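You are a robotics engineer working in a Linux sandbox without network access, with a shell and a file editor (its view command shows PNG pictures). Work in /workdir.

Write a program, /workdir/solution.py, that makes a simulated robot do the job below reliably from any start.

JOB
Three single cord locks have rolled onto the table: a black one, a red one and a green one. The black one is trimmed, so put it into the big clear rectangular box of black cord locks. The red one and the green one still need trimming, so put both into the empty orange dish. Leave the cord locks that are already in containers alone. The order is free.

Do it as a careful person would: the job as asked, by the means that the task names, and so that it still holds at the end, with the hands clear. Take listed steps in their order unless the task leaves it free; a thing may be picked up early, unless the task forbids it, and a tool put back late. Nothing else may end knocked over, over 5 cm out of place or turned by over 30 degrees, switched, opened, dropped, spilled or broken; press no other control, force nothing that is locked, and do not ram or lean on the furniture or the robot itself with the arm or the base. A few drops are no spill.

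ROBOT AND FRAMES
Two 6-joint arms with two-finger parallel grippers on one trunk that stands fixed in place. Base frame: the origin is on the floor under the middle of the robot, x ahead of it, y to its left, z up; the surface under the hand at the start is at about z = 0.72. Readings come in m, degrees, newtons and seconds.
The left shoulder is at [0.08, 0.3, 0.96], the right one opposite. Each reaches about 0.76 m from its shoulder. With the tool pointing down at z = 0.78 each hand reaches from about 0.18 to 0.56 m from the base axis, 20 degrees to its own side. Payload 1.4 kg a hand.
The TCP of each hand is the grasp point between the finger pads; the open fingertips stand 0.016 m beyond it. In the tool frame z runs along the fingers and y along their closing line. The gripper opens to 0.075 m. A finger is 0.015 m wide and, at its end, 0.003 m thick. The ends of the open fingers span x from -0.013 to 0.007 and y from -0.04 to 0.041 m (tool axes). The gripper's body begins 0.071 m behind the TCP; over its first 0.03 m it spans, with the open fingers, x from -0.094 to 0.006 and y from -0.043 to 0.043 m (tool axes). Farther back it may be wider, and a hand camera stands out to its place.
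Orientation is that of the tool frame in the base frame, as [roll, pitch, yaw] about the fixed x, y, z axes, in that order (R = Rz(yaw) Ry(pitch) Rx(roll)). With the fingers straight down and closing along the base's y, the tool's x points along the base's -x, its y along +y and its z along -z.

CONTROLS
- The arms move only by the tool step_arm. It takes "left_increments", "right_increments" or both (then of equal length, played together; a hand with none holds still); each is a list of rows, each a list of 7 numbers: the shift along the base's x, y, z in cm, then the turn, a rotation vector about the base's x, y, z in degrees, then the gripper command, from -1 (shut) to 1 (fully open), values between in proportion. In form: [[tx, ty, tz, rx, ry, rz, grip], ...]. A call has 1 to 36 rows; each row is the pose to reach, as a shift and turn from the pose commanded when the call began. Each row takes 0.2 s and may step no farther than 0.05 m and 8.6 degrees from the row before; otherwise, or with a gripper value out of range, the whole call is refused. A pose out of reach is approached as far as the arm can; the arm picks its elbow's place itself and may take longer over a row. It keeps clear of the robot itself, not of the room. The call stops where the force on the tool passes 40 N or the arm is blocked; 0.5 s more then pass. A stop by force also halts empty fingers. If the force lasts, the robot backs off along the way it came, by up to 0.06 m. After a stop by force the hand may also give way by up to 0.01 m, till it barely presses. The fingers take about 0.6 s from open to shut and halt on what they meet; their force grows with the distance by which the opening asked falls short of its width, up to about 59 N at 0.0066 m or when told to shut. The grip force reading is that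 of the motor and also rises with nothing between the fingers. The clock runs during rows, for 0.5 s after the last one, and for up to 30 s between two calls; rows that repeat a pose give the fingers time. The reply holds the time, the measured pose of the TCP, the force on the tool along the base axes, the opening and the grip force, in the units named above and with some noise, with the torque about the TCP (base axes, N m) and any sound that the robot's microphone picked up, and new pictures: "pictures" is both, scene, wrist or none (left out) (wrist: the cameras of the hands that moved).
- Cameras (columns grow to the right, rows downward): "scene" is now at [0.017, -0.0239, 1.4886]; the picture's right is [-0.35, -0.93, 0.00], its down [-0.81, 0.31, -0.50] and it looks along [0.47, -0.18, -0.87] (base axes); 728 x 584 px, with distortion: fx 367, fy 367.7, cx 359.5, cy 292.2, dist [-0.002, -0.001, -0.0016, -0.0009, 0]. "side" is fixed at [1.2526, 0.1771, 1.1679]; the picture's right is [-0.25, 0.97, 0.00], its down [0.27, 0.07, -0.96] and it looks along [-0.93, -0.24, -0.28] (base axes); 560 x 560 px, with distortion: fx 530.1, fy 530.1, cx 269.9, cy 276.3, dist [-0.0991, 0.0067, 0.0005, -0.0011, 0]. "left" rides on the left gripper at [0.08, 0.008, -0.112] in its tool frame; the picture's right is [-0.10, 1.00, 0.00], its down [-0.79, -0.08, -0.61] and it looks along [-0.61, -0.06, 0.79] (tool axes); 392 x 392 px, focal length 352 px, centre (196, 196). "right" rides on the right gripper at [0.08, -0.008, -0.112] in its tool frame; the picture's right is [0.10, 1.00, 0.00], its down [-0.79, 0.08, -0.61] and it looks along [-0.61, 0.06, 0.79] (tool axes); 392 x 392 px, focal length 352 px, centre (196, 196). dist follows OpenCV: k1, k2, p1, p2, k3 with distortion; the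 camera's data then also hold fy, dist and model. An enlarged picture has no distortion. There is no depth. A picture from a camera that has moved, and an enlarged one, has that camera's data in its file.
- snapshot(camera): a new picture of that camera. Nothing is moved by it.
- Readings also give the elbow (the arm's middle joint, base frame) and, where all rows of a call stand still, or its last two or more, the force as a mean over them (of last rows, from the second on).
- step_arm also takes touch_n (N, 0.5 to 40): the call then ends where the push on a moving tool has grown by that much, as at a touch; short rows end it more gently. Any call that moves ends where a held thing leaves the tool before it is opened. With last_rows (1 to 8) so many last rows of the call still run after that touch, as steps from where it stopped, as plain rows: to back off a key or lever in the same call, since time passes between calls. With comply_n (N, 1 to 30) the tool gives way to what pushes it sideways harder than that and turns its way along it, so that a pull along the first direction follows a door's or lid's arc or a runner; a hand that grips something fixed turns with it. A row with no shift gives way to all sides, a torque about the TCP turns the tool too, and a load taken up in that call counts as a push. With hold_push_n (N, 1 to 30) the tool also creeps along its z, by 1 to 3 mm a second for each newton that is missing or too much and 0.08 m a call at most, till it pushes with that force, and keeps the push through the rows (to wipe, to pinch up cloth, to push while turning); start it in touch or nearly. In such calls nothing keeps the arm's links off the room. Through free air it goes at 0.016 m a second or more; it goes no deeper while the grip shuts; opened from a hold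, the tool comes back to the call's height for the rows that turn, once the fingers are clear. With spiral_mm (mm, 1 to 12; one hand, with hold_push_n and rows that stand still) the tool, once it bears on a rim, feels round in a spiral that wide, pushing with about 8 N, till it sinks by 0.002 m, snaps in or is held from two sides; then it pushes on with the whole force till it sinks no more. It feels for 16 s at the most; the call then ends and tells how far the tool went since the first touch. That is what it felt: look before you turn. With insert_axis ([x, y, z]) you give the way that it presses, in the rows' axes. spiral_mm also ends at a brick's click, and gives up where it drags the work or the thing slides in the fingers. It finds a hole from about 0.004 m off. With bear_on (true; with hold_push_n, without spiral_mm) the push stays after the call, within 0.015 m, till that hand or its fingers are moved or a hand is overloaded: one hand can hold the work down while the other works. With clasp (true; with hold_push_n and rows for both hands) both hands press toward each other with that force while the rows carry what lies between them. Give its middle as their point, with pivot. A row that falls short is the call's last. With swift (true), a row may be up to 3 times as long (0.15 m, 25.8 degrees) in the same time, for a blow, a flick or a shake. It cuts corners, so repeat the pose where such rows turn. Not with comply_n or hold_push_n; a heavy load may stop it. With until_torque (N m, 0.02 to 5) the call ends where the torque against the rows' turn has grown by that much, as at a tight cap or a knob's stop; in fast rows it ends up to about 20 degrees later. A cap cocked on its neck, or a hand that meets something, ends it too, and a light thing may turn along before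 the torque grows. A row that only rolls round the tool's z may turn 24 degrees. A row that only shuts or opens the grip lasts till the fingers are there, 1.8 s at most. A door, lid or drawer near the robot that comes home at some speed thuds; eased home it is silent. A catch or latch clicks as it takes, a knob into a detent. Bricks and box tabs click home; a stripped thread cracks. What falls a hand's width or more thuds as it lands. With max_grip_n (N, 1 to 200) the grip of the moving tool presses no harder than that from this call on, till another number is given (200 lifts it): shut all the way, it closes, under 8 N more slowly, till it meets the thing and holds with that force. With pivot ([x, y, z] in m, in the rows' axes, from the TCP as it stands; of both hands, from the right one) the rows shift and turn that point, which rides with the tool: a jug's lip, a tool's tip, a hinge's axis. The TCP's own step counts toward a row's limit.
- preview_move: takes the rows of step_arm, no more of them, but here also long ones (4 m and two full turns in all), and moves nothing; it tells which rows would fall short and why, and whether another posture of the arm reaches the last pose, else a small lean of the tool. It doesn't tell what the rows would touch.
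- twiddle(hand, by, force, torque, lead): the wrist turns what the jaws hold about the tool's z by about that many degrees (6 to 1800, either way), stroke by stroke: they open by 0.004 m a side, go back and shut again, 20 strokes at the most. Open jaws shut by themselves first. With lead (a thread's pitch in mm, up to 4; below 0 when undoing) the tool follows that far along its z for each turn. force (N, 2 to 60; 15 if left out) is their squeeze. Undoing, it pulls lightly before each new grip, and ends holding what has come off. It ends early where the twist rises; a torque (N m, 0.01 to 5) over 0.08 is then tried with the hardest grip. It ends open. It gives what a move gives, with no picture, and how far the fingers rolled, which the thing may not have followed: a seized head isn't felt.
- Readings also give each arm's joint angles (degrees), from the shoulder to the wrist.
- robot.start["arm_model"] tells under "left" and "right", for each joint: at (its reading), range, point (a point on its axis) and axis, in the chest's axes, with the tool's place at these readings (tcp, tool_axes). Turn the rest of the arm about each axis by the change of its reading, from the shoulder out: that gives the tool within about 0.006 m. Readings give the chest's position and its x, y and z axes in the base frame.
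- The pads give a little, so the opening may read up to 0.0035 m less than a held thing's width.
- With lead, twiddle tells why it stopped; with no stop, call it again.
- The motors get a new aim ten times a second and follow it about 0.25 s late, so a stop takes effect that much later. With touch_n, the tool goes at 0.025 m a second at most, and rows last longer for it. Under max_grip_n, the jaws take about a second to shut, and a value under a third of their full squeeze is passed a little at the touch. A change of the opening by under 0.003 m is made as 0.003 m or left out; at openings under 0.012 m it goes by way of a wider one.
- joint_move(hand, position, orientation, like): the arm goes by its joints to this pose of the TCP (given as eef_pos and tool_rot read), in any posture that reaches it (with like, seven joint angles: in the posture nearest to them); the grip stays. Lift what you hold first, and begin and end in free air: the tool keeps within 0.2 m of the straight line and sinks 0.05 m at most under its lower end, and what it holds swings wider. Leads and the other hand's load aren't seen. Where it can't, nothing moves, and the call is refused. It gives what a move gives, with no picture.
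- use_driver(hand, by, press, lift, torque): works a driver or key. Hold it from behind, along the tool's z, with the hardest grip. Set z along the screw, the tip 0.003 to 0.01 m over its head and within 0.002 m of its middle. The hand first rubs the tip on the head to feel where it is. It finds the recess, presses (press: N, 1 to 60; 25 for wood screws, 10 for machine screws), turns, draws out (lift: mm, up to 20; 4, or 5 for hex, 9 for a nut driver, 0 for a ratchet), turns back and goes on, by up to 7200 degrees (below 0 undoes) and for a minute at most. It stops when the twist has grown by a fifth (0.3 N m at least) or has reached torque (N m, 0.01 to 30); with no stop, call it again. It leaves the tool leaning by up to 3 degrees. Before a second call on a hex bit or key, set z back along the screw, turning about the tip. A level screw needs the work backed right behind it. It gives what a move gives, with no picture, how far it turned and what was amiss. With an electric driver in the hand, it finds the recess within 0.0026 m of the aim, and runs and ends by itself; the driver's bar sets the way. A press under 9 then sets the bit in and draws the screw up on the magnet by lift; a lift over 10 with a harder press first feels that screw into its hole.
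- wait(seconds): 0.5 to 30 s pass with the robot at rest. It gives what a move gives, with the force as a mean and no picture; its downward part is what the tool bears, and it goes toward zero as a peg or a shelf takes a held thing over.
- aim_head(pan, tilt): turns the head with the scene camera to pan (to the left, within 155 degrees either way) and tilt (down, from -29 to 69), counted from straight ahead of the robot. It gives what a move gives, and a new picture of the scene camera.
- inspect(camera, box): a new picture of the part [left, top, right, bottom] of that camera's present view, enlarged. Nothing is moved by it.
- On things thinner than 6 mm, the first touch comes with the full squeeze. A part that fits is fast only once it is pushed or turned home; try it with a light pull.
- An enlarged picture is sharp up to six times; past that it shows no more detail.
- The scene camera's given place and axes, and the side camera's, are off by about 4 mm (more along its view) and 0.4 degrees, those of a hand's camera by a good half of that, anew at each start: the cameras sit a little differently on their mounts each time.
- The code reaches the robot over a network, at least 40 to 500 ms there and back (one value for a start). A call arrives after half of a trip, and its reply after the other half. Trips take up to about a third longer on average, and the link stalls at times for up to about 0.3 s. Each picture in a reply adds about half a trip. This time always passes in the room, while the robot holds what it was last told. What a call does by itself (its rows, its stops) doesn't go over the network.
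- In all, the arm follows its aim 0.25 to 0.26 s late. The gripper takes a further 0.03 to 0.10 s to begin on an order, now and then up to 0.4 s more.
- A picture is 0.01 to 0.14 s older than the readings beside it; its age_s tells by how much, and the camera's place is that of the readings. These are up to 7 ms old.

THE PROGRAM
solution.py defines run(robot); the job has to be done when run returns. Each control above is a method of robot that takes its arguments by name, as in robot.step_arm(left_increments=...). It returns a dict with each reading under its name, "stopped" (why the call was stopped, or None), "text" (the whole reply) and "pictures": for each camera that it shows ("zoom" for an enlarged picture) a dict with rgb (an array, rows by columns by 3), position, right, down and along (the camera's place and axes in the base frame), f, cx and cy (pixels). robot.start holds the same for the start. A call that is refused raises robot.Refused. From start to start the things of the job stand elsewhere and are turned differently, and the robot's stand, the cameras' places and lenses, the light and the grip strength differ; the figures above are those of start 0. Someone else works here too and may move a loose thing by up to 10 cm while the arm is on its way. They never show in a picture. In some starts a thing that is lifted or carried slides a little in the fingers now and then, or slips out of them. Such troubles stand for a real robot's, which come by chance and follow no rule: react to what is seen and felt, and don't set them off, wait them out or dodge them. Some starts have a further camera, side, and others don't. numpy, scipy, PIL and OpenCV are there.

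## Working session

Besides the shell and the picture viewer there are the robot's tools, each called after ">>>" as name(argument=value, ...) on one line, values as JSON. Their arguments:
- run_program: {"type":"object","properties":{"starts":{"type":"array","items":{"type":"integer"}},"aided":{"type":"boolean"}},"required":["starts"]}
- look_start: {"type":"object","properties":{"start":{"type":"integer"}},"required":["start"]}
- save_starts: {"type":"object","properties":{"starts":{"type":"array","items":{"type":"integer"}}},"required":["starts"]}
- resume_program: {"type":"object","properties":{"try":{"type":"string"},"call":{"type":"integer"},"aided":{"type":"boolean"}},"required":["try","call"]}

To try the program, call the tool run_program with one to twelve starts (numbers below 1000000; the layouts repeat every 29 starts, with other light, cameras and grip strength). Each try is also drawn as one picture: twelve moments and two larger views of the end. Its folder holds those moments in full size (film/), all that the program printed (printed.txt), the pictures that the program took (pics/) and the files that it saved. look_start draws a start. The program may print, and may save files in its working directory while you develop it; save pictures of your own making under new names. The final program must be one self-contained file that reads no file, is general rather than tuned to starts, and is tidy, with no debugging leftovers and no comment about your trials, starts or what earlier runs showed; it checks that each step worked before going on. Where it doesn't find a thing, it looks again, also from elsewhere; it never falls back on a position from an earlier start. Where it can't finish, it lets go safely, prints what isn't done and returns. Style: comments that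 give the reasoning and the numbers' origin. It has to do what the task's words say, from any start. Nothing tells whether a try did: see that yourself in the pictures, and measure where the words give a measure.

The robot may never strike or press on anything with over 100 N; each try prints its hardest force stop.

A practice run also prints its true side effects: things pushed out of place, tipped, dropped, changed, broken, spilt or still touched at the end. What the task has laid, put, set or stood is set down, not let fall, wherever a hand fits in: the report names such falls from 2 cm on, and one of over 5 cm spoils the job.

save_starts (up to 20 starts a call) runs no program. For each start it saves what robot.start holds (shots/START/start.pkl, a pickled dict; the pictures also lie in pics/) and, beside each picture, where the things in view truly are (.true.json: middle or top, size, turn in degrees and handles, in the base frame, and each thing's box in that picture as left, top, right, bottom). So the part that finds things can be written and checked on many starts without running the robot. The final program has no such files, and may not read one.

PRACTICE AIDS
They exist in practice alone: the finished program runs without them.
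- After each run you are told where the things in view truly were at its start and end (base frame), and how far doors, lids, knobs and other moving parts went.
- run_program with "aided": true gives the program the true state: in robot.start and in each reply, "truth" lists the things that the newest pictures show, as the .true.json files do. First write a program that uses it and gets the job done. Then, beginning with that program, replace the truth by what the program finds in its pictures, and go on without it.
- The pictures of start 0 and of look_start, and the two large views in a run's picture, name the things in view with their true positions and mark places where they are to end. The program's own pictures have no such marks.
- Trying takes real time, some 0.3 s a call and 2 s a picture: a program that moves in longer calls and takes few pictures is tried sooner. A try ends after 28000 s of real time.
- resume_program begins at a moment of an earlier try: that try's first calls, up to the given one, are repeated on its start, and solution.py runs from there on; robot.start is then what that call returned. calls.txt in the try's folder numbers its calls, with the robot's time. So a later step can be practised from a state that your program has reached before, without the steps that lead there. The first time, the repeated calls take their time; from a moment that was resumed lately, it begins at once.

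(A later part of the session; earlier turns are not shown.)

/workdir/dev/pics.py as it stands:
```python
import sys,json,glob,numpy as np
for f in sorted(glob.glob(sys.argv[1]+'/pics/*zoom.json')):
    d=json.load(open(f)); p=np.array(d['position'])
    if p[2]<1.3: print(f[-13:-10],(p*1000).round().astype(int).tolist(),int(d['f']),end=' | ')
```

>>> run_program(starts=[108,100,130,159,188,217])

```text
start 108: the program ran to its end; ended at 420 s after 248 calls; force stops 0; side effects: none; picture: runs/042_start108/film.png
truly, at the start (base frame, m): cord lock middle [0.733, 0.079, 0.726], turned -88.0 degrees; storage box middle [0.704, -0.143, 0.788], turned 179.0 degrees; cord lock middle [0.491, 0.132, 0.726], turned 97.0 degrees; plastic dish middle [0.349, 0.07, 0.739], turned -11.0 degrees; cord lock middle [0.683, 0.041, 0.726], turned -166.0 degrees; red cord lock plunger middle [0.49, 0.139, 0.726], slid to -0.0 (shut 0.0, open 0.003); power bank plug middle [0.377, 0.306, 0.548], turned 136.0 degrees; power lead middle [0.451, 0.261, 0.547]; record key middle [0.512, 0.267, 0.561], slid to -0.0 (shut 0.0, open 0.001); carrying loop middle [0.44, 0.3, 0.535]; power bank middle [0.424, 0.371, 0.54], turned 136.0 degrees; recorder fan middle [0.54, 0.284, 0.553], turned to 0.0 degrees (shut 0.0, open 360.0); recorder plug middle [0.543, 0.24, 0.55], turned 156.0 degrees; data recorder middle [0.548, 0.283, 0.54], turned 156.0 degrees; kitchen scale middle [0.595, -0.615, 0.729], turned -90.0 degrees; kitchen scale tare button middle [0.509, -0.67, 0.739], slid to -0.0 (shut 0.0, open 0.002)
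truly, at the end (base frame, m): cord lock middle [0.677, -0.128, 0.754], turned 128.0 degrees; storage box middle [0.704, -0.143, 0.788], turned 179.0 degrees; cord lock middle [0.349, 0.091, 0.73], turned 81.0 degrees; plastic dish middle [0.349, 0.07, 0.739], turned -11.0 degrees; cord lock middle [0.362, 0.055, 0.73], turned 161.0 degrees; kitchen scale tare button middle [0.509, -0.67, 0.739], slid to -0.0 (shut 0.0, open 0.002); kitchen scale middle [0.595, -0.615, 0.729], turned -90.0 degrees; red cord lock plunger middle [0.35, 0.098, 0.73], slid to -0.0 (shut 0.0, open 0.003); power bank middle [0.424, 0.371, 0.54], turned 136.0 degrees; power bank plug middle [0.377, 0.306, 0.548], turned 136.0 degrees; sanding block middle [0.55, -0.765, 0.735], turned -178.0 degrees; carrying loop middle [0.44, 0.3, 0.535]; power lead middle [0.451, 0.261, 0.547]; record key middle [0.512, 0.267, 0.561], slid to -0.0 (shut 0.0, open 0.001); recorder fan middle [0.54, 0.284, 0.553], turned to 0.0 degrees (shut 0.0, open 360.0)
truly, parts that move: red cord lock plunger slides from 0 (shut) to 3 (open) mm: -0 at the start, -0 to -0 on the way, -0 at the end; record key slides from 0 (shut) to 1 (open) mm: -0 at the start, -0 to -0 on the way, -0 at the end; recorder fan turns from 0 (shut) to 360 (open) degrees: 0 at the start, 0 to 0 on the way, 0 at the end; kitchen scale tare button slides from 0 (shut) to 2 (open) mm: -0 at the start, -0 to -0 on the way, -0 at the end; green cord lock plunger slides from 0 (shut) to 3 (open) mm: -0 at the start, -0 to -0 on the way, -0 at the end; black cord lock plunger slides from 0 (shut) to 3 (open) mm: -0 at the start, -0 to -0 on the way, -0 at the end; power bank key slides from 0 (shut) to 1 (open) mm: -0 at the start, -0 to -0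 on the way, -0 at the end
Setback: the green lock may have been moved
Setback: the fingers missed the black lock
Done: the black cord lock is in the box, the red and the green one are in the dish.

start 100: the program ran to its end; ended at 189 s after 145 calls; force stops 0; side effects: none; picture: runs/042_start100/film.png
truly, at the start (base frame, m): cord lock middle [0.703, 0.184, 0.726], turned 64.0 degrees; storage box middle [0.704, -0.067, 0.788], turned 108.0 degrees; cord lock middle [0.629, 0.266, 0.726], turned 51.0 degrees; plastic dish middle [0.394, 0.056, 0.739], turned 180.0 degrees; cord lock middle [0.508, 0.24, 0.726], turned -76.0 degrees; green cord lock plunger middle [0.51, 0.233, 0.726], slid to -0.0 (shut 0.0, open 0.003); red cord lock plunger middle [0.634, 0.272, 0.726], slid to -0.0 (shut 0.0, open 0.003); kitchen scale tare button middle [0.509, -0.57, 0.739], slid to -0.0 (shut 0.0, open 0.002); kitchen scale middle [0.595, -0.515, 0.729], turned -90.0 degrees; power lead middle [0.451, 0.361, 0.547]; record key middle [0.512, 0.367, 0.561], slid to -0.0 (shut 0.0, open 0.001); power bank plug middle [0.377, 0.406, 0.548], turned 136.0 degrees; power bank key middle [0.369, 0.444, 0.561], slid to -0.0 (shut 0.0, open 0.001); black cord lock plunger middle [0.706, 0.191, 0.726], slid to -0.0 (shut 0.0, open 0.003); carrying loop middle [0.44, 0.4, 0.535]; recorder plug middle [0.543, 0.34, 0.55], turned 156.0 degrees
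truly, at the end (base frame, m): cord lock middle [0.618, -0.049, 0.755], turned 133.0 degrees; storage box middle [0.704, -0.067, 0.788], turned 108.0 degrees; cord lock middle [0.387, 0.074, 0.73], turned -29.0 degrees; plastic dish middle [0.397, 0.056, 0.739], turned -180.0 degrees; cord lock middle [0.397, 0.041, 0.73], turned -104.0 degrees; kitchen scale tare button middle [0.509, -0.57, 0.739], slid to -0.0 (shut 0.0, open 0.002); kitchen scale middle [0.595, -0.515, 0.729], turned -90.0 degrees; sanding block middle [0.55, -0.665, 0.735], turned -178.0 degrees; power bank key middle [0.369, 0.444, 0.561], slid to -0.0 (shut 0.0, open 0.001); power bank plug middle [0.377, 0.406, 0.548], turned 136.0 degrees; rubber stamp middle [0.525, -0.745, 0.759], turned -180.0 degrees; power bank middle [0.424, 0.471, 0.54], turned 136.0 degrees; power lead middle [0.451, 0.361, 0.547]; carrying loop middle [0.44, 0.4, 0.535]; record key middle [0.512, 0.367, 0.561], slid to -0.0 (shut 0.0, open 0.001); recorder fan middle [0.54, 0.384, 0.553], turned to 0.0 degrees (shut 0.0, open 360.0)
truly, parts that move: green cord lock plunger slides from 0 (shut) to 3 (open) mm: -0 at the start, -0 to -0 on the way, -0 at the end; red cord lock plunger slides from 0 (shut) to 3 (open) mm: -0 at the start, -0 to -0 on the way, -0 at the end; kitchen scale tare button slides from 0 (shut) to 2 (open) mm: -0 at the start, -0 to -0 on the way, -0 at the end; record key slides from 0 (shut) to 1 (open) mm: -0 at the start, -0 to -0 on the way, -0 at the end; power bank key slides from 0 (shut) to 1 (open) mm: -0 at the start, -0 to -0 on the way, -0 at the end; black cord lock plunger slides from 0 (shut) to 3 (open) mm: -0 at the start, -0 to 2.6 on the way, -0 at the end; recorder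 fan turns from 0 (shut) to 360 (open) degrees: 0 at the start, 0 to 0 on the way, 0 at the end
Done: the black cord lock is in the box, the red and the green one are in the dish.

start 130: the program ran to its end; ended at 212 s after 167 calls; force stops 0; side effects: none; picture: runs/042_start130/film.png
truly, at the start (base frame, m): cord lock middle [0.737, 0.209, 0.726], turned 66.0 degrees; storage box middle [0.662, -0.047, 0.788], turned -84.0 degrees; cord lock middle [0.585, 0.235, 0.726], turned 136.0 degrees; plastic dish middle [0.295, 0.139, 0.739], turned -100.0 degrees; cord lock middle [0.443, 0.057, 0.726], turned 115.0 degrees; red cord lock plunger middle [0.58, 0.24, 0.726], slid to -0.0 (shut 0.0, open 0.003); power bank plug middle [0.377, 0.356, 0.548], turned 136.0 degrees; power lead middle [0.451, 0.311, 0.547]; record key middle [0.512, 0.317, 0.561], slid to -0.0 (shut 0.0, open 0.001); carrying loop middle [0.44, 0.35, 0.535]; recorder fan middle [0.54, 0.334, 0.553], turned to 0.0 degrees (shut 0.0, open 360.0); recorder plug middle [0.543, 0.29, 0.55], turned 156.0 degrees; kitchen scale middle [0.595, -0.565, 0.729], turned -90.0 degrees; power bank middle [0.424, 0.421, 0.54], turned 136.0 degrees; data recorder middle [0.548, 0.333, 0.54], turned 156.0 degrees; black cord lock plunger middle [0.74, 0.216, 0.726], slid to -0.0 (shut 0.0, open 0.003)
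truly, at the end (base frame, m): cord lock middle [0.659, -0.07, 0.764], turned 173.0 degrees; storage box middle [0.662, -0.047, 0.788], turned -84.0 degrees; cord lock middle [0.273, 0.157, 0.732], turned 104.0 degrees; plastic dish middle [0.295, 0.139, 0.739], turned -100.0 degrees; cord lock middle [0.3, 0.115, 0.73], turned 68.0 degrees; kitchen scale tare button middle [0.509, -0.62, 0.739], slid to -0.0 (shut 0.0, open 0.002); kitchen scale middle [0.595, -0.565, 0.729], turned -90.0 degrees; red cord lock plunger middle [0.272, 0.163, 0.729], slid to -0.0 (shut 0.0, open 0.003); sanding block middle [0.55, -0.715, 0.735], turned -178.0 degrees; power bank plug middle [0.377, 0.356, 0.548], turned 136.0 degrees; power bank middle [0.424, 0.421, 0.54], turned 136.0 degrees; carrying loop middle [0.44, 0.35, 0.535]; power lead middle [0.451, 0.311, 0.547]; record key middle [0.512, 0.317, 0.561], slid to -0.0 (shut 0.0, open 0.001); rubber stamp middle [0.525, -0.795, 0.759], turned -180.0 degrees; recorder fan middle [0.54, 0.334, 0.553], turned to 0.0 degrees (shut 0.0, open 360.0)
truly, parts that move: red cord lock plunger slides from 0 (shut) to 3 (open) mm: -0 at the start, -0 to -0 on the way, -0 at the end; record key slides from 0 (shut) to 1 (open) mm: -0 at the start, -0 to -0 on the way, -0 at the end; recorder fan turns from 0 (shut) to 360 (open) degrees: 0 at the start, 0 to 0 on the way, 0 at the end; black cord lock plunger slides from 0 (shut) to 3 (open) mm: -0 at the start, -0 to 2.6 on the way, -0 at the end; kitchen scale tare button slides from 0 (shut) to 2 (open) mm: -0 at the start, -0 to -0 on the way, -0 at the end; green cord lock plunger slides from 0 (shut) to 3 (open) mm: -0 at the start, -0 to -0 on the way, -0 at the end
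Done: the black cord lock is in the box, the red and the green one are in the dish.

start 159: the program ran to its end; ended at 315 s after 214 calls; force stops 0; side effects: none; picture: runs/042_start159/film.png
truly, at the start (base frame, m): cord lock middle [0.737, 0.209, 0.726], turned 66.0 degrees; storage box middle [0.662, -0.047, 0.788], turned -84.0 degrees; cord lock middle [0.585, 0.235, 0.726], turned 136.0 degrees; plastic dish middle [0.295, 0.139, 0.739], turned -100.0 degrees; cord lock middle [0.443, 0.057, 0.726], turned 115.0 degrees; red cord lock plunger middle [0.58, 0.24, 0.726], slid to -0.0 (shut 0.0, open 0.003); power bank plug middle [0.377, 0.356, 0.548], turned 136.0 degrees; power lead middle [0.451, 0.311, 0.547]; record key middle [0.512, 0.317, 0.561], slid to -0.0 (shut 0.0, open 0.001); carrying loop middle [0.44, 0.35, 0.535]; kitchen scale middle [0.595, -0.565, 0.729], turned -90.0 degrees; recorder fan middle [0.54, 0.334, 0.553], turned to 0.0 degrees (shut 0.0, open 360.0); recorder plug middle [0.543, 0.29, 0.55], turned 156.0 degrees; power bank middle [0.424, 0.421, 0.54], turned 136.0 degrees; kitchen scale tare button middle [0.509, -0.62, 0.739], slid to -0.0 (shut 0.0, open 0.002); data recorder middle [0.548, 0.333, 0.54], turned 156.0 degrees
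truly, at the end (base frame, m): cord lock middle [0.666, -0.031, 0.765], turned 111.0 degrees; storage box middle [0.662, -0.047, 0.788], turned -84.0 degrees; cord lock middle [0.278, 0.153, 0.73], turned 109.0 degrees; plastic dish middle [0.293, 0.138, 0.739], turned -100.0 degrees; cord lock middle [0.307, 0.124, 0.73], turned 138.0 degrees; kitchen scale middle [0.595, -0.565, 0.729], turned -90.0 degrees; red cord lock plunger middle [0.276, 0.16, 0.73], slid to -0.0 (shut 0.0, open 0.003); sanding block middle [0.55, -0.715, 0.735], turned -178.0 degrees; power bank plug middle [0.377, 0.356, 0.548], turned 136.0 degrees; power bank middle [0.424, 0.421, 0.54], turned 136.0 degrees; carrying loop middle [0.44, 0.35, 0.535]; power lead middle [0.451, 0.311, 0.547]; record key middle [0.512, 0.317, 0.561], slid to -0.0 (shut 0.0, open 0.001); rubber stamp middle [0.525, -0.795, 0.759], turned -180.0 degrees; recorder fan middle [0.54, 0.334, 0.553], turned to 0.0 degrees (shut 0.0, open 360.0); data recorder middle [0.548, 0.333, 0.54], turned 156.0 degrees
truly, parts that move: red cord lock plunger slides from 0 (shut) to 3 (open) mm: -0 at the start, -0 to -0 on the way, -0 at the end; record key slides from 0 (shut) to 1 (open) mm: -0 at the start, -0 to -0 on the way, -0 at the end; recorder fan turns from 0 (shut) to 360 (open) degrees: 0 at the start, 0 to 0 on the way, 0 at the end; kitchen scale tare button slides from 0 (shut) to 2 (open) mm: -0 at the start, -0 to -0 on the way, -0 at the end; black cord lock plunger slides from 0 (shut) to 3 (open) mm: -0 at the start, -0 to 2.6 on the way, -0 at the end; green cord lock plunger slides from 0 (shut) to 3 (open) mm: -0 at the start, -0 to -0 on the way, -0 at the end
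Done: the black cord lock is in the box, the red and the green one are in the dish.

start 188: the program ran to its end; ended at 261 s after 205 calls; force stops 0; side effects: none; picture: runs/042_start188/film.png
truly, at the start (base frame, m): cord lock middle [0.737, 0.209, 0.726], turned 66.0 degrees; storage box middle [0.662, -0.047, 0.788], turned -84.0 degrees; cord lock middle [0.585, 0.235, 0.726], turned 136.0 degrees; plastic dish middle [0.295, 0.139, 0.739], turned -100.0 degrees; cord lock middle [0.443, 0.057, 0.726], turned 115.0 degrees; red cord lock plunger middle [0.58, 0.24, 0.726], slid to -0.0 (shut 0.0, open 0.003); power bank plug middle [0.377, 0.356, 0.548], turned 136.0 degrees; power lead middle [0.451, 0.311, 0.547]; record key middle [0.512, 0.317, 0.561], slid to -0.0 (shut 0.0, open 0.001); carrying loop middle [0.44, 0.35, 0.535]; kitchen scale middle [0.595, -0.565, 0.729], turned -90.0 degrees; recorder fan middle [0.54, 0.334, 0.553], turned to 0.0 degrees (shut 0.0, open 360.0); recorder plug middle [0.543, 0.29, 0.55], turned 156.0 degrees; power bank middle [0.424, 0.421, 0.54], turned 136.0 degrees; kitchen scale tare button middle [0.509, -0.62, 0.739], slid to -0.0 (shut 0.0, open 0.002); data recorder middle [0.548, 0.333, 0.54], turned 156.0 degrees
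truly, at the end (base frame, m): cord lock middle [0.657, -0.029, 0.762], turned 110.0 degrees; storage box middle [0.662, -0.047, 0.788], turned -84.0 degrees; cord lock middle [0.278, 0.152, 0.732], turned 114.0 degrees; plastic dish middle [0.295, 0.139, 0.739], turned -100.0 degrees; cord lock middle [0.312, 0.122, 0.73], turned 144.0 degrees; kitchen scale tare button middle [0.509, -0.62, 0.739], slid to -0.0 (shut 0.0, open 0.002); kitchen scale middle [0.595, -0.565, 0.729], turned -90.0 degrees; red cord lock plunger middle [0.275, 0.158, 0.729], slid to -0.0 (shut 0.0, open 0.003); sanding block middle [0.55, -0.715, 0.735], turned -178.0 degrees; power bank plug middle [0.377, 0.356, 0.548], turned 136.0 degrees; power bank middle [0.424, 0.421, 0.54], turned 136.0 degrees; carrying loop middle [0.44, 0.35, 0.535]; power lead middle [0.451, 0.311, 0.547]; record key middle [0.512, 0.317, 0.561], slid to -0.0 (shut 0.0, open 0.001); rubber stamp middle [0.525, -0.795, 0.759], turned -180.0 degrees; recorder fan middle [0.54, 0.334, 0.553], turned to 0.0 degrees (shut 0.0, open 360.0)
truly, parts that move: red cord lock plunger slides from 0 (shut) to 3 (open) mm: -0 at the start, -0 to -0 on the way, -0 at the end; record key slides from 0 (shut) to 1 (open) mm: -0 at the start, -0 to -0 on the way, -0 at the end; recorder fan turns from 0 (shut) to 360 (open) degrees: 0 at the start, 0 to 0 on the way, 0 at the end; kitchen scale tare button slides from 0 (shut) to 2 (open) mm: -0 at the start, -0 to -0 on the way, -0 at the end; black cord lock plunger slides from 0 (shut) to 3 (open) mm: -0 at the start, -0 to 2.6 on the way, -0 at the end; green cord lock plunger slides from 0 (shut) to 3 (open) mm: -0 at the start, -0 to -0 on the way, -0 at the end
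Done: the black cord lock is in the box, the red and the green one are in the dish.

start 217: the program ran to its end; ended at 280 s after 207 calls; force stops 0; side effects: none; picture: runs/042_start217/film.png
truly, at the start (base frame, m): cord lock middle [0.737, 0.209, 0.726], turned 66.0 degrees; storage box middle [0.662, -0.047, 0.788], turned -84.0 degrees; cord lock middle [0.585, 0.235, 0.726], turned 136.0 degrees; plastic dish middle [0.295, 0.139, 0.739], turned -100.0 degrees; cord lock middle [0.443, 0.057, 0.726], turned 115.0 degrees; red cord lock plunger middle [0.58, 0.24, 0.726], slid to -0.0 (shut 0.0, open 0.003); power lead middle [0.451, 0.311, 0.547]; power bank plug middle [0.377, 0.356, 0.548], turned 136.0 degrees; record key middle [0.512, 0.317, 0.561], slid to -0.0 (shut 0.0, open 0.001); carrying loop middle [0.44, 0.35, 0.535]; recorder fan middle [0.54, 0.334, 0.553], turned to 0.0 degrees (shut 0.0, open 360.0); kitchen scale middle [0.595, -0.565, 0.729], turned -90.0 degrees; recorder plug middle [0.543, 0.29, 0.55], turned 156.0 degrees; power bank middle [0.424, 0.421, 0.54], turned 136.0 degrees; kitchen scale tare button middle [0.509, -0.62, 0.739], slid to -0.0 (shut 0.0, open 0.002); data recorder middle [0.548, 0.333, 0.54], turned 156.0 degrees
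truly, at the end (base frame, m): cord lock middle [0.668, -0.032, 0.766], turned 78.0 degrees; storage box middle [0.662, -0.047, 0.788], turned -84.0 degrees; cord lock middle [0.281, 0.153, 0.73], turned 115.0 degrees; plastic dish middle [0.295, 0.139, 0.739], turned -100.0 degrees; cord lock middle [0.312, 0.127, 0.73], turned 137.0 degrees; kitchen scale tare button middle [0.509, -0.62, 0.739], slid to -0.0 (shut 0.0, open 0.002); kitchen scale middle [0.595, -0.565, 0.729], turned -90.0 degrees; red cord lock plunger middle [0.278, 0.159, 0.73], slid to -0.0 (shut 0.0, open 0.003); sanding block middle [0.55, -0.715, 0.735], turned -178.0 degrees; power bank plug middle [0.377, 0.356, 0.548], turned 136.0 degrees; power bank middle [0.424, 0.421, 0.54], turned 136.0 degrees; carrying loop middle [0.44, 0.35, 0.535]; power lead middle [0.451, 0.311, 0.547]; record key middle [0.512, 0.317, 0.561], slid to -0.0 (shut 0.0, open 0.001); rubber stamp middle [0.525, -0.795, 0.759], turned -180.0 degrees; recorder fan middle [0.54, 0.334, 0.553], turned to 0.0 degrees (shut 0.0, open 360.0)
truly, parts that move: red cord lock plunger slides from 0 (shut) to 3 (open) mm: -0 at the start, -0 to -0 on the way, -0 at the end; record key slides from 0 (shut) to 1 (open) mm: -0 at the start, -0 to -0 on the way, -0 at the end; recorder fan turns from 0 (shut) to 360 (open) degrees: 0 at the start, 0 to 0 on the way, 0 at the end; kitchen scale tare button slides from 0 (shut) to 2 (open) mm: -0 at the start, -0 to -0 on the way, -0 at the end; black cord lock plunger slides from 0 (shut) to 3 (open) mm: -0 at the start, -0 to 2.6 on the way, -0 at the end; green cord lock plunger slides from 0 (shut) to 3 (open) mm: -0 at the start, -0 to -0 on the way, -0 at the end
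Done: the black cord lock is in the box, the red and the green one are in the dish.
```

```bash
cd /workdir && python3 dev/pics.py runs/042_start108; echo; grep -n "step_arm" runs/042_start108/calls.txt | head -3 | cut -c1-200; cat dev/mont.py | head -20
```

```text
016 [473, 234, 913] 560 | 021 [473, 226, 854] 907 | 022 [473, 226, 854] 2338 | 025 [472, 225, 847] 951 | 026 [472, 225, 847] 2261 | 033 [473, 224, 831] 913 | 034 [473, 224, 831] 1999 | 046 [471, 226, 834] 925 | 047 [471, 226, 834] 2059 | 058 [471, 225, 833] 919 | 059 [471, 225, 833] 2028 | 095 [501, 105, 798] 551 | 100 [533, 89, 784] 737 | 101 [533, 89, 784] 2420 | 116 [501, 108, 808] 547 | 119 [550, 81, 783] 703 | 120 [550, 81, 783] 2155 | 124 [549, 81, 775] 890 | 125 [549, 81, 775] 2090 | 130 [547, 82, 759] 925 | 131 [547, 82, 759] 2122 | 165 [567, 186, 794] 549 | 169 [618, 160, 774] 726 | 170 [618, 160, 774] 2155 | 174 [614, 161, 766] 919 | 175 [614, 161, 766] 2225 | 182 [615, 160, 750] 925 | 183 [615, 160, 750] 2122 | 198 [548, 58, 786] 554 | 201 [597, 53, 772] 700 | 202 [597, 53, 772] 2299 | 207 [604, 51, 754] 867 | 208 [604, 51, 754] 2122 | 215 [604, 52, 735] 938 | 216 [604, 52, 735] 2090 | 243 [340, -179, 846] 558 | 248 [374, -148, 811] 762 | 249 [374, -148, 811] 2189 | 253 [373, -148, 799] 919 | 254 [373, -148, 799] 2059 | 258 [371, -149, 787] 901 | 259 [371, -148, 787] 1999 | 
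1:1 3.0 s step_arm
2:2 6.1 s step_arm
9:9 19.8 s step_arm
import pickle,sys,numpy as np,cv2
def mont(ims,cols):
    h=max(i.shape[0] for i in ims);w=max(i.shape[1] for i in ims)
    rows=(len(ims)+cols-1)//cols
    M=np.zeros((rows*h,cols*w,3),np.uint8)
    for k,i in enumerate(ims):
        M[k//cols*h:k//cols*h+i.shape[0],k%cols*w:k%cols*w+i.shape[1]]=i
    return M
if __name__=='__main__':
  for b in range(5):
    ims=[]
    for i in range(b*6+1,b*6+7):
        s=pickle.load(open(f'shots/{i}/start.pkl','rb'))
        im=s['pictures']['scene']['rgb'][:480,40:690,::-1].copy()
        cv2.putText(im,str(i),(5,25),0,0.8,(0,255,255),2)
        ims.append(im)
    cv2.imwrite(f'dev/m{b}.png',mont(ims,3))
```

```bash
cd /workdir; ls; cmp solution.py /tmp/final_042.py && echo same; wc -l solution.py; ls runs | tail -15
```

```text
dev
exp
pics
runs
shots
solution.py
src
start0
same
1262 solution.py
040_start19
040_start24
040_start4
041_start0
041_start11
041_start18
041_start2
041_start26
041_start9
042_start100
042_start108
042_start130
042_start159
042_start188
042_start217
```

```bash
cd /workdir; cat runs/042_start108/printed.txt | head -50; ls runs/042_start108/pics | grep png | tr '\n' ' '; sed -n 170,230p runs/042_start108/calls.txt | cut -c1-220
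```

```text
Setback: the green lock may have been moved
Setback: the fingers missed the black lock
Done: the black cord lock is in the box, the red and the green one are in the dish.
000_left.png 000_right.png 000_scene.png 000_side.png 004_scene.png 005_zoom.png 006_zoom.png 007_zoom.png 008_zoom.png 010_zoom.png 016_zoom.png 017_zoom.png 018_zoom.png 021_zoom.png 022_zoom.png 025_zoom.png 026_zoom.png 033_zoom.png 034_zoom.png 046_zoom.png 047_zoom.png 058_zoom.png 059_zoom.png 062_zoom.png 067_zoom.png 085_zoom.png 086_zoom.png 087_zoom.png 088_zoom.png 089_zoom.png 095_zoom.png 096_zoom.png 097_zoom.png 100_zoom.png 101_zoom.png 102_zoom.png 106_zoom.png 107_zoom.png 108_zoom.png 109_zoom.png 110_zoom.png 116_zoom.png 117_zoom.png 119_zoom.png 120_zoom.png 124_zoom.png 125_zoom.png 130_zoom.png 131_zoom.png 134_zoom.png 140_zoom.png 156_zoom.png 157_zoom.png 158_zoom.png 159_zoom.png 160_zoom.png 165_zoom.png 166_zoom.png 169_zoom.png 170_zoom.png 174_zoom.png 175_zoom.png 182_zoom.png 183_zoom.png 189_zoom.png 190_zoom.png 191_zoom.png 192_zoom.png 193_zoom.png 198_zoom.png 199_zoom.png 201_zoom.png 202_zoom.png 207_zoom.png 208_zoom.png 215_zoom.png 216_zoom.png 219_zoom.png 234_zoom.png 235_zoom.png 236_zoom.png 238_zoom.png 239_zoom.png 243_zoom.png 244_zoom.png 248_zoom.png 249_zoom.png 253_zoom.png 254_zoom.png 258_zoom.png 259_zoom.png 261_zoom.png 266_zoom.png 280_zoom.png 281_zoom.png 282_zoom.png 283_zoom.png 284_zoom.png 285_zoom.png 286_zoom.png 287_zoom.png 288_zoom.png 170 288.0 s step_arm
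171 289.1 s step_arm
172 290.2 s step_arm
173 290.6 s inspect
174 291.3 s inspect
175 292.9 s step_arm
176 294.1 s step_arm
177 295.5 s step_arm
178 296.6 s step_arm
179 297.8 s step_arm
180 298.9 s step_arm
181 299.3 s inspect
182 300.0 s inspect
183 303.8 s step_arm
184 304.2 s inspect
185 307.4 s step_arm
186 312.9 s step_arm
187 314.6 s step_arm
188 315.7 s step_arm
189 316.8 s step_arm
190 317.9 s step_arm
191 319.1 s step_arm
192 320.2 s step_arm
193 321.4 s step_arm
194 322.6 s step_arm
195 324.9 s step_arm
196 329.3 s step_arm
197 334.4 s step_arm
198 334.8 s inspect
199 336.8 s inspect
200 337.8 s inspect
201 338.7 s inspect
202 339.7 s inspect
203 346.4 s step_arm
204 351.1 s step_arm
205 354.6 s step_arm
206 355.0 s inspect
207 355.8 s inspect
208 358.4 s step_arm
209 359.9 s step_arm
210 360.3 s inspect
211 361.1 s inspect
212 362.4 s step_arm
213 363.6 s step_arm
214 364.7 s step_arm
215 365.1 s inspect
216 365.7 s inspect
217 367.1 s step_arm
218 368.3 s step_arm
219 369.4 s step_arm
220 369.9 s inspect
221 370.6 s inspect
222 374.1 s step_arm
223 374.5 s inspect
224 379.5 s step_arm
225 385.3 s step_arm
226 387.1 s step_arm
227 387.4 s inspect
228 390.8 s step_arm
229 392.4 s step_arm
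230 394.1 s step_arm
```

```bash
cd /workdir; sed -n 1,420p solution.py
```

```text
"""Sort three loose cord locks: black into the clear box, red and green into the dish.

The head camera finds the box, the dish and the locks. A hand's camera then
guides its fingers onto a lock, and the same views calibrate the arm, whose
readings are some degrees off. The box is deep and far, so as a rule only one
arm fits into it: the other one first lays the black lock where that arm can
take it.
"""
from contextlib import suppress
from dataclasses import dataclass

import cv2
import numpy as np
from scipy.ndimage import gaussian_filter1d
from scipy.optimize import least_squares
from scipy.spatial import ConvexHull
from scipy.spatial.transform import Rotation

# Sizes in metres, measured in enlarged pictures and by touch.
TABLE = 0.72
FLOOR = TABLE + 0.004  # inside the dish
HEAP = TABLE + 0.031  # the top of the two layers of locks in the box
LOCK_R = 0.0079  # a lock is a ball with a flat above and below ...
LOCK_MID = 0.0064  # ... so that its middle is this high over what it lies on,
CAP_END, CAP_R = 0.0128, 0.0045  # and its sprung plunger ends in a cap
DISH_R, DISH_FLOOR_R, DISH_TOP = 0.1, 0.058, TABLE + 0.037
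BOX_HALF = np.array([0.1565, 0.1425])  # to the outside of the rim
BOX_TOP, BOX_RIM, BOX_TAPER = TABLE + 0.135, 0.013, 0.09
TRUNK_X, TRUNK_TOP = 0.18, 0.9  # of the space that the robot keeps free round itself, from preview_move
TABLE_AREA = np.array([[0.1, -0.5], [1.0, 0.5]])  # searched: all that the arms reach ahead, and a box's width
COLOURS = ("red", "green", "black")


@dataclass(eq=False)
class Lock:
    colour: str
    pos: np.ndarray  # the ball's middle
    plunger: float  # azimuth of the plunger, degrees
    by_head: bool  # found by the head camera, so fit to calibrate an arm


@dataclass
class Box:
    centre: np.ndarray  # x, y
    axes: np.ndarray  # rows: along the long side, along the short side

    def local(self, points):
        return (points[..., :2] - self.centre) @ self.axes.T

    def outside(self, points):
        """Level distance from the rim's outline, negative within it."""
        over = abs(self.local(points)) - BOX_HALF
        return np.linalg.norm(np.maximum(over, 0), axis=-1) + np.minimum(over.max(-1), 0)

    def corners(self, inset=0.0):
        signs = np.array([[1, 1], [1, -1], [-1, -1], [-1, 1]])
        return self.centre + (signs * (BOX_HALF - inset)) @ self.axes


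# ---------------------------------------------------------------- arm geometry

SIDE = {"left": 1, "right": -1}
# From robot.start["arm_model"]: upper arm, forearm, pitch joint to wrist
# centre, wrist centre to TCP along the tool's z and along its x.
UPPER, FORE, WRIST, HAND, HAND_X = 0.264, 0.2522, 0.074, 0.1664, 0.044
# The elbow's bend at full stretch, and its least on the way. Under some 15
# degrees the joints' friction can read as 40 N at the tool, which stops a call.
LEAST_BEND, EASY_BEND = np.radians([10, 27])
TIP, TIP_HALF = 0.016, 0.0053  # the fingertips' z in tool axes, and half their width
# Degrees, as counted in forward(): within the stops by more than the readings'
# errors, and with the turret and the elbow well clear of the robot's trunk.
JOINT_RANGE = np.radians([[-80, -25, -150, -96, -70, -112], [80, 110, 0, 68, 70, 112]])
UP = np.array([0.0, 0.0, 1.0])


def dot(a, b):
    return (a * b).sum(-1)


def turret(side):
    """Where the arm's upright first axis stands, at the shoulder's height."""
    return np.array([0.06, 0.3 * SIDE[side], 0.96])


def in_plane(azimuth, elevation):
    return np.stack([np.cos(elevation) * np.cos(azimuth),
                     np.cos(elevation) * np.sin(azimuth), np.sin(elevation)], -1)


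def forward(side, q):
    """Tool pose for q = (turret, shoulder, elbow, pitch, yaw, roll) in radians.

    Also gives the elbow, the pitch joint and the wrist centre.
    """
    azimuth, yaw, roll = q[..., 0], q[..., 4:5], q[..., 5:6]
    slope = np.cumsum(q[..., 1:4], -1)
    out, link = in_plane(azimuth, 0 * azimuth), in_plane(azimuth, slope[..., 2])
    across = np.cross(UP, out)
    elbow = turret(side) + 0.02 * out + UPPER * in_plane(azimuth, slope[..., 0])
    pitch = elbow + FORE * in_plane(azimuth, slope[..., 1])
    wrist = pitch + WRIST * link
    z = np.cos(yaw) * link + np.sin(yaw) * across
    x = np.cross(across, link)
    x = np.cos(roll) * x + np.sin(roll) * np.cross(z, x)
    rot = np.stack([x, np.cross(z, x), z], -1)
    return wrist + HAND_X * x + HAND * z, rot, (elbow, pitch, wrist)


def inverse(side, pos, rot, bend=LEAST_BEND):
    """Joint angles (elbow up) and by how much the pose lies out of reach.

    That is negative within reach. A pose that is too far is drawn in toward the turret.
    """
    x, z = rot[..., 0], rot[..., 2]
    wrist = pos - HAND_X * x - HAND * z - turret(side)
    azimuth = np.arctan2(wrist[..., 1], wrist[..., 0])
    out = in_plane(azimuth, 0 * azimuth)
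    across = np.cross(UP, out)
    slope = np.arctan2(z[..., 2], dot(z, out))
    slope = np.where(slope > np.pi / 2, slope - 2 * np.pi, slope)
    link = in_plane(azimuth, slope)
    x0 = np.cross(across, link)
    pitch = wrist - WRIST * link - 0.02 * out
    far, high = dot(pitch, out), pitch[..., 2]
    beyond = far - np.sqrt(np.maximum(UPPER ** 2 + FORE ** 2 + 2 * UPPER * FORE * np.cos(bend) - high ** 2, 0))
    far = far - np.maximum(beyond, 0)
    elbow = -np.arccos(np.clip((far ** 2 + high ** 2 - UPPER ** 2 - FORE ** 2) / (2 * UPPER * FORE), -1, 1))
    shoulder = np.arctan2(high, far) - np.arctan2(FORE * np.sin(elbow), UPPER + FORE * np.cos(elbow))
    q = np.stack([azimuth, shoulder, elbow, slope - shoulder - elbow,
                  np.arcsin(np.clip(dot(z, across), -1, 1)),
                  np.arctan2(dot(x, np.cross(z, x0)), dot(x, x0))], -1)
    return q, beyond


def within_stops(q):
    return ((q > JOINT_RANGE[0]) & (q < JOINT_RANGE[1])).all(-1)


def attitude(azimuth, lean, incline):
    """Tool axes with the fingers leaning from straight down toward an azimuth.

    Degrees. The camera trails underneath, and the closing line runs across
    that azimuth, inclined from level by the last angle.
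    """
    angles = np.stack(np.broadcast_arrays(azimuth, incline, 180.0 - np.asarray(lean)), -1)
    return Rotation.from_euler("ZXY", angles.reshape(-1, 3), degrees=True).as_matrix()


def hand_spheres(side, gap):
    """The hand as spheres (x, y, z, radius in tool axes), from its data sheet and pictures."""
    lines = [[(-0.044, 0, -0.09, 0.031), (-0.044, 0, -HAND, 0.038)],  # motors
             [(0, 0, -0.117, 0.006), (0.075, 0.008 * SIDE[side], -0.117, 0.006)]]  # camera stalk
    for sign in (-1, 1):
        finger = [(0.011, 0.035, -0.055), (0.009, 0.02, -0.025), (0.007, 0.005, 0), (0.005, 0.003, TIP),
                  (-0.006, 0.003, TIP), (-0.02, 0.006, 0), (-0.045, 0.015, -0.03), (-0.09, 0.035, -0.055)]
        lines.append([(x, sign * (gap / 2 + y), z, 0) for x, y, z in finger + finger[:1]])
        lines.append([(x, sign * 0.048, -0.07, 0.006) for x in (-0.09, 0.004)])
    lines += [[(x, y, -0.07, 0.006) for y in (-0.048, 0.048)] for x in (-0.09, 0.004)]
    spheres = [np.array([(0.088, 0.008 * SIDE[side], -0.12, 0.016)])]  # camera
    for line in map(np.array, lines):
        for a, b in zip(line, line[1:]):
            # No gap may be wider than the box's rim, or that could slip through.
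            count = int(np.linalg.norm(b[:3] - a[:3]) / (0.012 + a[3])) + 2
            spheres.append(np.linspace(a, b, count))
    return np.unique(np.vstack(spheres).round(5), axis=0)


# -------------------------------------------------------------------- pictures

AXES = ("right", "down", "along")
CELL = LOCK_R / 8  # of the views in which locks are sought


def at_height(xy, z):
    xy = np.asarray(xy, float)[..., :2]
    return np.concatenate([xy, np.full(xy.shape[:-1] + (1,), z)], -1)


def unit(v):
    return v / np.linalg.norm(v, axis=-1, keepdims=True)


def circle(count):
    angles = np.arange(count) * 2 * np.pi / count
    return np.stack([np.cos(angles), np.sin(angles)], -1)


def grid(low, high, step):
    return np.stack(np.meshgrid(np.arange(low[0], high[0], step),
                                np.arange(low[1], high[1], step), indexing="ij"), -1)


def project(pic, points):
    """Pixels of base-frame points; enlarged pictures have no distortion."""
    d = points - pic["position"]
    depth = np.maximum(d @ pic["along"], 1e-3)
    return np.stack([pic["cx"] + pic["f"] * (d @ pic["right"]) / depth,
                     pic["cy"] + pic["f"] * (d @ pic["down"]) / depth], -1)


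def sample(image, pixels):
    """Values at a 2-D array of pixel places, 0 outside the picture."""
    pixels = (pixels - 0.5).astype(np.float32)
    return cv2.remap(image.astype(np.float32), pixels[..., 0], pixels[..., 1], cv2.INTER_LINEAR)


def enlarge(robot, camera, view, size, points, margin):
    """A new picture of the part of a camera's view that shows the points and a margin round them."""
    pixels = project(view, points)
    border = margin * view["f"] / np.linalg.norm(points - view["position"], axis=-1).min()
    limit = np.array([size[1], size[0]])
    low = np.clip(pixels.min(0) - border, 0, limit - 40)
    high = np.clip(pixels.max(0) + border, low + 40, limit)
    return robot.inspect(camera=camera, box=[int(v) for v in (*low, *high)])["pictures"]["zoom"]


def top_view(pic, z, step):
    """The picture as laid on a level plane over the table, and each cell's x, y."""
    cells = grid(*TABLE_AREA, step)
    return sample(pic["rgb"], project(pic, at_height(cells, z))), cells


def disc_kernel(inner, outer):
    """Mean over a ring, radii in cells."""
    n = int(np.ceil(outer))
    radius = np.hypot(*np.mgrid[-n:n + 1, -n:n + 1])
    ring = ((radius >= inner) & (radius <= outer)).astype(np.float32)
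    return ring / ring.sum()


def paleness(rgb, colour):
    """High on wood, yellow sheet and dish, low on a lock of that colour; a ratio ignores shadows."""
    r, g = (rgb[..., i].astype(np.float32) + 8 for i in (0, 1))
    return {"red": g / r, "green": r / g, "black": r}[colour]


def colour_of(rgb):
    """Ratios, as the light varies. Black plastic is bluish, a shadow on wood or sheet is not."""
    r, g, b = np.asarray(rgb, float) + 4
    if r > 1.9 * g and r > 1.5 * b:
        return "red"
    if g > 1.45 * r and g > 1.12 * b:
        return "green"
    return "black" if b > 0.65 * max(r, g) else None


def find_dish(pic):
    """The middle of the orange disc of the dish's size, or None."""
    step = 0.002
    view, cells = top_view(pic, DISH_TOP, step)
    r, g, b = np.moveaxis(view, -1, 0) + 1
    # Red things in the room have less green, brown wood has less blue.
    orange = ((r > 1.5 * g) & (g > 0.24 * r) & (b > 0.14 * r) & (r > 1.6 * b) & (r > 90)).astype(np.float32)
    inside, rim, around = (cv2.filter2D(orange, -1, disc_kernel(a / step, c / step), borderType=cv2.BORDER_CONSTANT)
                           for a, c in ((0, DISH_R), (DISH_R - 0.01, DISH_R), (DISH_R, DISH_R + 0.01)))
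    score = inside + rim - 2 * around
    best = np.unravel_index(score.argmax(), score.shape)
    return cells[best] if score[best] > 0.9 else None


def rim_contrast(pic, blue, plastic, centres, yaw):
    """How well a box's rim fits at each centre: 0 or less not at all, 1 all round.

    The rim is a band of double plastic, bluer than what lies beside it. On the
    side that faces the camera its skirt hides the edge, so that one is left out.
    """
    axes = np.array([[np.cos(yaw), np.sin(yaw)], [-np.sin(yaw), np.cos(yaw)]])
    along = np.linspace(-0.85, 0.85, 14)[:, None]
    view = unit(np.mean(centres, 0) - pic["position"][:2])
    total = weight = 0
    for i, sign in ((0, 1), (0, -1), (1, 1), (1, -1)):
        normal = sign * axes[i]
        edge = centres[:, None] + BOX_HALF[i] * normal + along * BOX_HALF[1 - i] * axes[1 - i]
        for inset, away in ((0.0, normal), (BOX_RIM, -normal)):
            if away @ view > -0.3:
                on, off = (project(pic, at_height(edge - inset * normal + d * away, BOX_TOP))
                           for d in (-0.0045, 0.0045))
                bluer = np.tanh((sample(blue, on) - sample(blue, off)) / 0.15)
                total = total + np.where(sample(plastic, on) > 0.5, bluer, -1).mean(-1)
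                weight += 1
    return total / weight, axes


def find_box(pic, known=None):
    """The box from its rim, searched around each large heap of black, or None.

    An arm may hide much of the rim, so a known box gives way only to a far better fit.
    """
    step = 0.004
    view, cells = top_view(pic, HEAP, step)
    black = ((view[..., 0] < 60) & (view[..., 2] > 1.15 * view[..., 0] + 2)).astype(np.float32)
    heap = cv2.filter2D(black, -1, disc_kernel(0, 0.11 / step), borderType=cv2.BORDER_CONSTANT)
    r, _, b = np.moveaxis(cv2.GaussianBlur(pic["rgb"].astype(np.float32), (0, 0), 1.0), -1, 0)
    images = np.log(b + 20), (b > 0.6 * r) & (r > 60)  # plastic is neither yellow sheet nor black heap
    best_score, best_box = 0.4, known
    if known:
        score = rim_contrast(pic, *images, known.centre[None], np.arctan2(*known.axes[0, ::-1]))[0][0]
        if score > 0.6:
            return known
        best_score = max(score + 0.3, 0.2)
    while heap.max() > 0.25:
        centre = cells[np.unravel_index(heap.argmax(), heap.shape)]
        heap[np.linalg.norm(cells - centre, axis=-1) < 0.2] = 0
        yaw = 0.0
        for reach, fine, turn, fine_turn in ((0.09, 0.004, 90, 2.0), (0.005, 0.001, 2, 0.5)):
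            offsets = np.arange(-reach, reach + fine / 2, fine)
            centres = centre + np.stack(np.meshgrid(offsets, offsets), -1).reshape(-1, 2)
            yaws = yaw + np.radians(np.arange(-turn, turn + fine_turn / 2, fine_turn))
            fits = [rim_contrast(pic, *images, centres, a) for a in yaws]
            scores = np.array([fit[0] for fit in fits])
            i, j = np.unravel_index(scores.argmax(), scores.shape)
            yaw, centre = yaws[i], centres[j]
        if scores[i, j] > best_score:
            best_score, best_box = scores[i, j], Box(centre, fits[i][1])
    return best_box


def spots_of(view, colour):
    """Row, column and contrast of each lock-sized spot of a colour in a view of CELL-sized cells."""
    radius = LOCK_R / CELL
    pale = np.log(paleness(view, colour))
    contrast = cv2.filter2D(pale, -1, disc_kernel(1.4 * radius, 2 * radius))
    contrast -= cv2.filter2D(pale, -1, disc_kernel(0, 0.75 * radius))
    peaks = (contrast > 0.25) & (contrast == cv2.dilate(contrast, np.ones((int(2 * radius),) * 2)))
    mean = cv2.filter2D(view, -1, disc_kernel(0, 0.7 * radius))
    return [(i, j, contrast[i, j]) for i, j in zip(*np.nonzero(peaks)) if colour_of(mean[i, j]) == colour]


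def loose_spots(pic, colour):
    """The x, y of what may be a single lock of a colour on the table, the most distinct first."""
    view, cells = top_view(pic, TABLE + LOCK_MID, CELL)
    spots = []
    for i, j, contrast in spots_of(view, colour):
        core, ground = (sample(view, (np.array([j, i]) + 0.5 + share * LOCK_R / CELL * circle(24))[None])[0]
                        for share in (0.5, 1.75))
        # The plunger, a neighbour or the table's edge may darken part of the
        # ground round it. A blue ground is another container, not the table or the dish.
        paler = paleness(ground, colour) > 1.3 * paleness(core, colour).mean()
        bare = np.mean(paler & (ground[:, 2] < 1.3 * ground[:, 0]))
        if bare > 0.55:
            spots.append((bare * contrast, cells[i, j]))
    return [xy for _, xy in sorted(spots, key=lambda spot: -spot[0])]


def facing_plane(pic, point):
    """Two unit vectors across the line of sight to a point, and its range."""
    sight = unit(point - pic["position"])
    right = unit(np.cross(pic["down"], sight))
    return np.array([right, np.cross(sight, right)]), np.linalg.norm(point - pic["position"])


def rough_circle(pic, guess, plane, spokes):
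    """Middle and radius, in lock radii, of the circle with an edge all round, or None."""
    cells = 32  # to a radius
    patch = sample(pic["rgb"], project(pic, guess + grid((-2, -2), (2, 2), 1 / cells) @ plane * LOCK_R))
    brightness = cv2.GaussianBlur(patch.mean(-1), (0, 0), 5)[..., None] + 15
    best = np.array([0.0, 0.0, 1.0])
    for step, blur, count in ((0.05, 1.5, (23, 23, 5)), (0.015, 0.8, (11, 11, 9))):
        circles = best + step * (np.indices(count).reshape(3, -1).T - np.array(count) // 2)
        points = (circles[:, None, :2] + circles[:, None, 2:] * spokes + 2) * cells
        slopes = [sample(slope, points[..., ::-1] + 0.5) for slope in
                  np.gradient(cv2.GaussianBlur(patch, (0, 0), blur) / brightness, axis=(0, 1))]
        across, along = (np.linalg.norm(slopes[0] * way[:, :1] + slopes[1] * way[:, 1:], axis=-1)
                         for way in (spokes, spokes[:, ::-1] * [1, -1]))
        edges = np.maximum(across - along, 0)
        i = np.log1p(edges / 0.05).mean(1).argmax()
        best = circles[i]
    # A dark thing that is no ball lacks an edge along most of the circle.
    return best if np.median(edges[i]) > 0.045 else None


def fit_ball(pic, guess):
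    """A lock's middle from its outline, whose size gives the range, or None.

    The glossy rim mirrors the ground, so the strongest edge lies some per cent
    inside the outline. That is the sharpest one, seen when averaged along arcs.
    """
    plane, distance = facing_plane(pic, guess)
    spokes = circle(72)
    ball = abs(spokes @ plane[:, 2]) < LOCK_MID / LOCK_R  # the other spokes end at a flat
    best = rough_circle(pic, guess, plane, spokes[ball])
    if best is None:
        return None
    step = max(0.25 * distance / pic["f"] / LOCK_R, 0.005)  # a quarter of a pixel
    changes = np.indices((21, 21, 31)).reshape(3, -1).T - [10, 10, 12]
    outward = np.round(changes[:, 2:] + changes[:, :2] @ spokes[ball].T).astype(int)
    for _ in range(2):
        points = best[:2] + circle(360)[:, None] * (best[2] + step * np.arange(-50, 51))[:, None]
        rings = sample(pic["rgb"], project(pic, guess + points @ plane * LOCK_R)) ** 2  # light, undoing the gamma
        arcs = gaussian_filter1d(rings, 3, axis=0, mode="wrap")[::5][ball]
        fine, broad = (gaussian_filter1d(arcs, width, axis=1, order=1) for width in (2, 5))
        sharp = np.linalg.norm(fine - broad, axis=-1)
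        votes = np.log1p(sharp / (np.median(sharp, 1, keepdims=True) + 1e-9))
        best = best + step * changes[votes[np.arange(len(arcs)), 50 + outward].mean(1).argmax()]
    sight = unit(guess + LOCK_R * best[:2] @ plane - pic["position"])
    return pic["position"] + sight * np.hypot(distance / best[2], LOCK_R)


def find_lock(pic, guess, reach, colour):
    """The middle of the lock of that colour nearest to the line of sight to a point, or None."""
    half = reach + 2 * LOCK_R
    cells = guess + grid((-half, -half), (half, half), CELL) @ facing_plane(pic, guess)[0]
    spots = [cells[i, j] for i, j, _ in spots_of(sample(pic["rgb"], project(pic, cells)), colour)
             if np.linalg.norm(cells[i, j] - guess) < reach]
    for spot in sorted(spots, key=lambda spot: np.linalg.norm(spot - guess)):
        middle = fit_ball(pic, spot)
        if middle is not None:
            return fit_ball(pic, middle)
    return None


def plunger_azimuth(pic, middle, colour):
    """The level direction in which the plunger best explains the dark beside the ball."""
    plane, _ = facing_plane(pic, middle)
    scale = 20 / LOCK_R  # cells per metre
    offsets = np.stack(np.meshgrid(np.arange(-40, 41), np.arange(-40, 41)), -1) / scale
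    pale = np.log(paleness(sample(pic["rgb"], project(pic, middle + offsets @ plane)), colour))
    radius = np.linalg.norm(offsets, axis=-1) / LOCK_R
    beside = (radius > 1.05) & (radius < 2)
    dark = np.clip(0.5 * (np.median(pale[radius < 0.9]) + np.median(pale[beside])) - pale, -0.3, 0.3)
```

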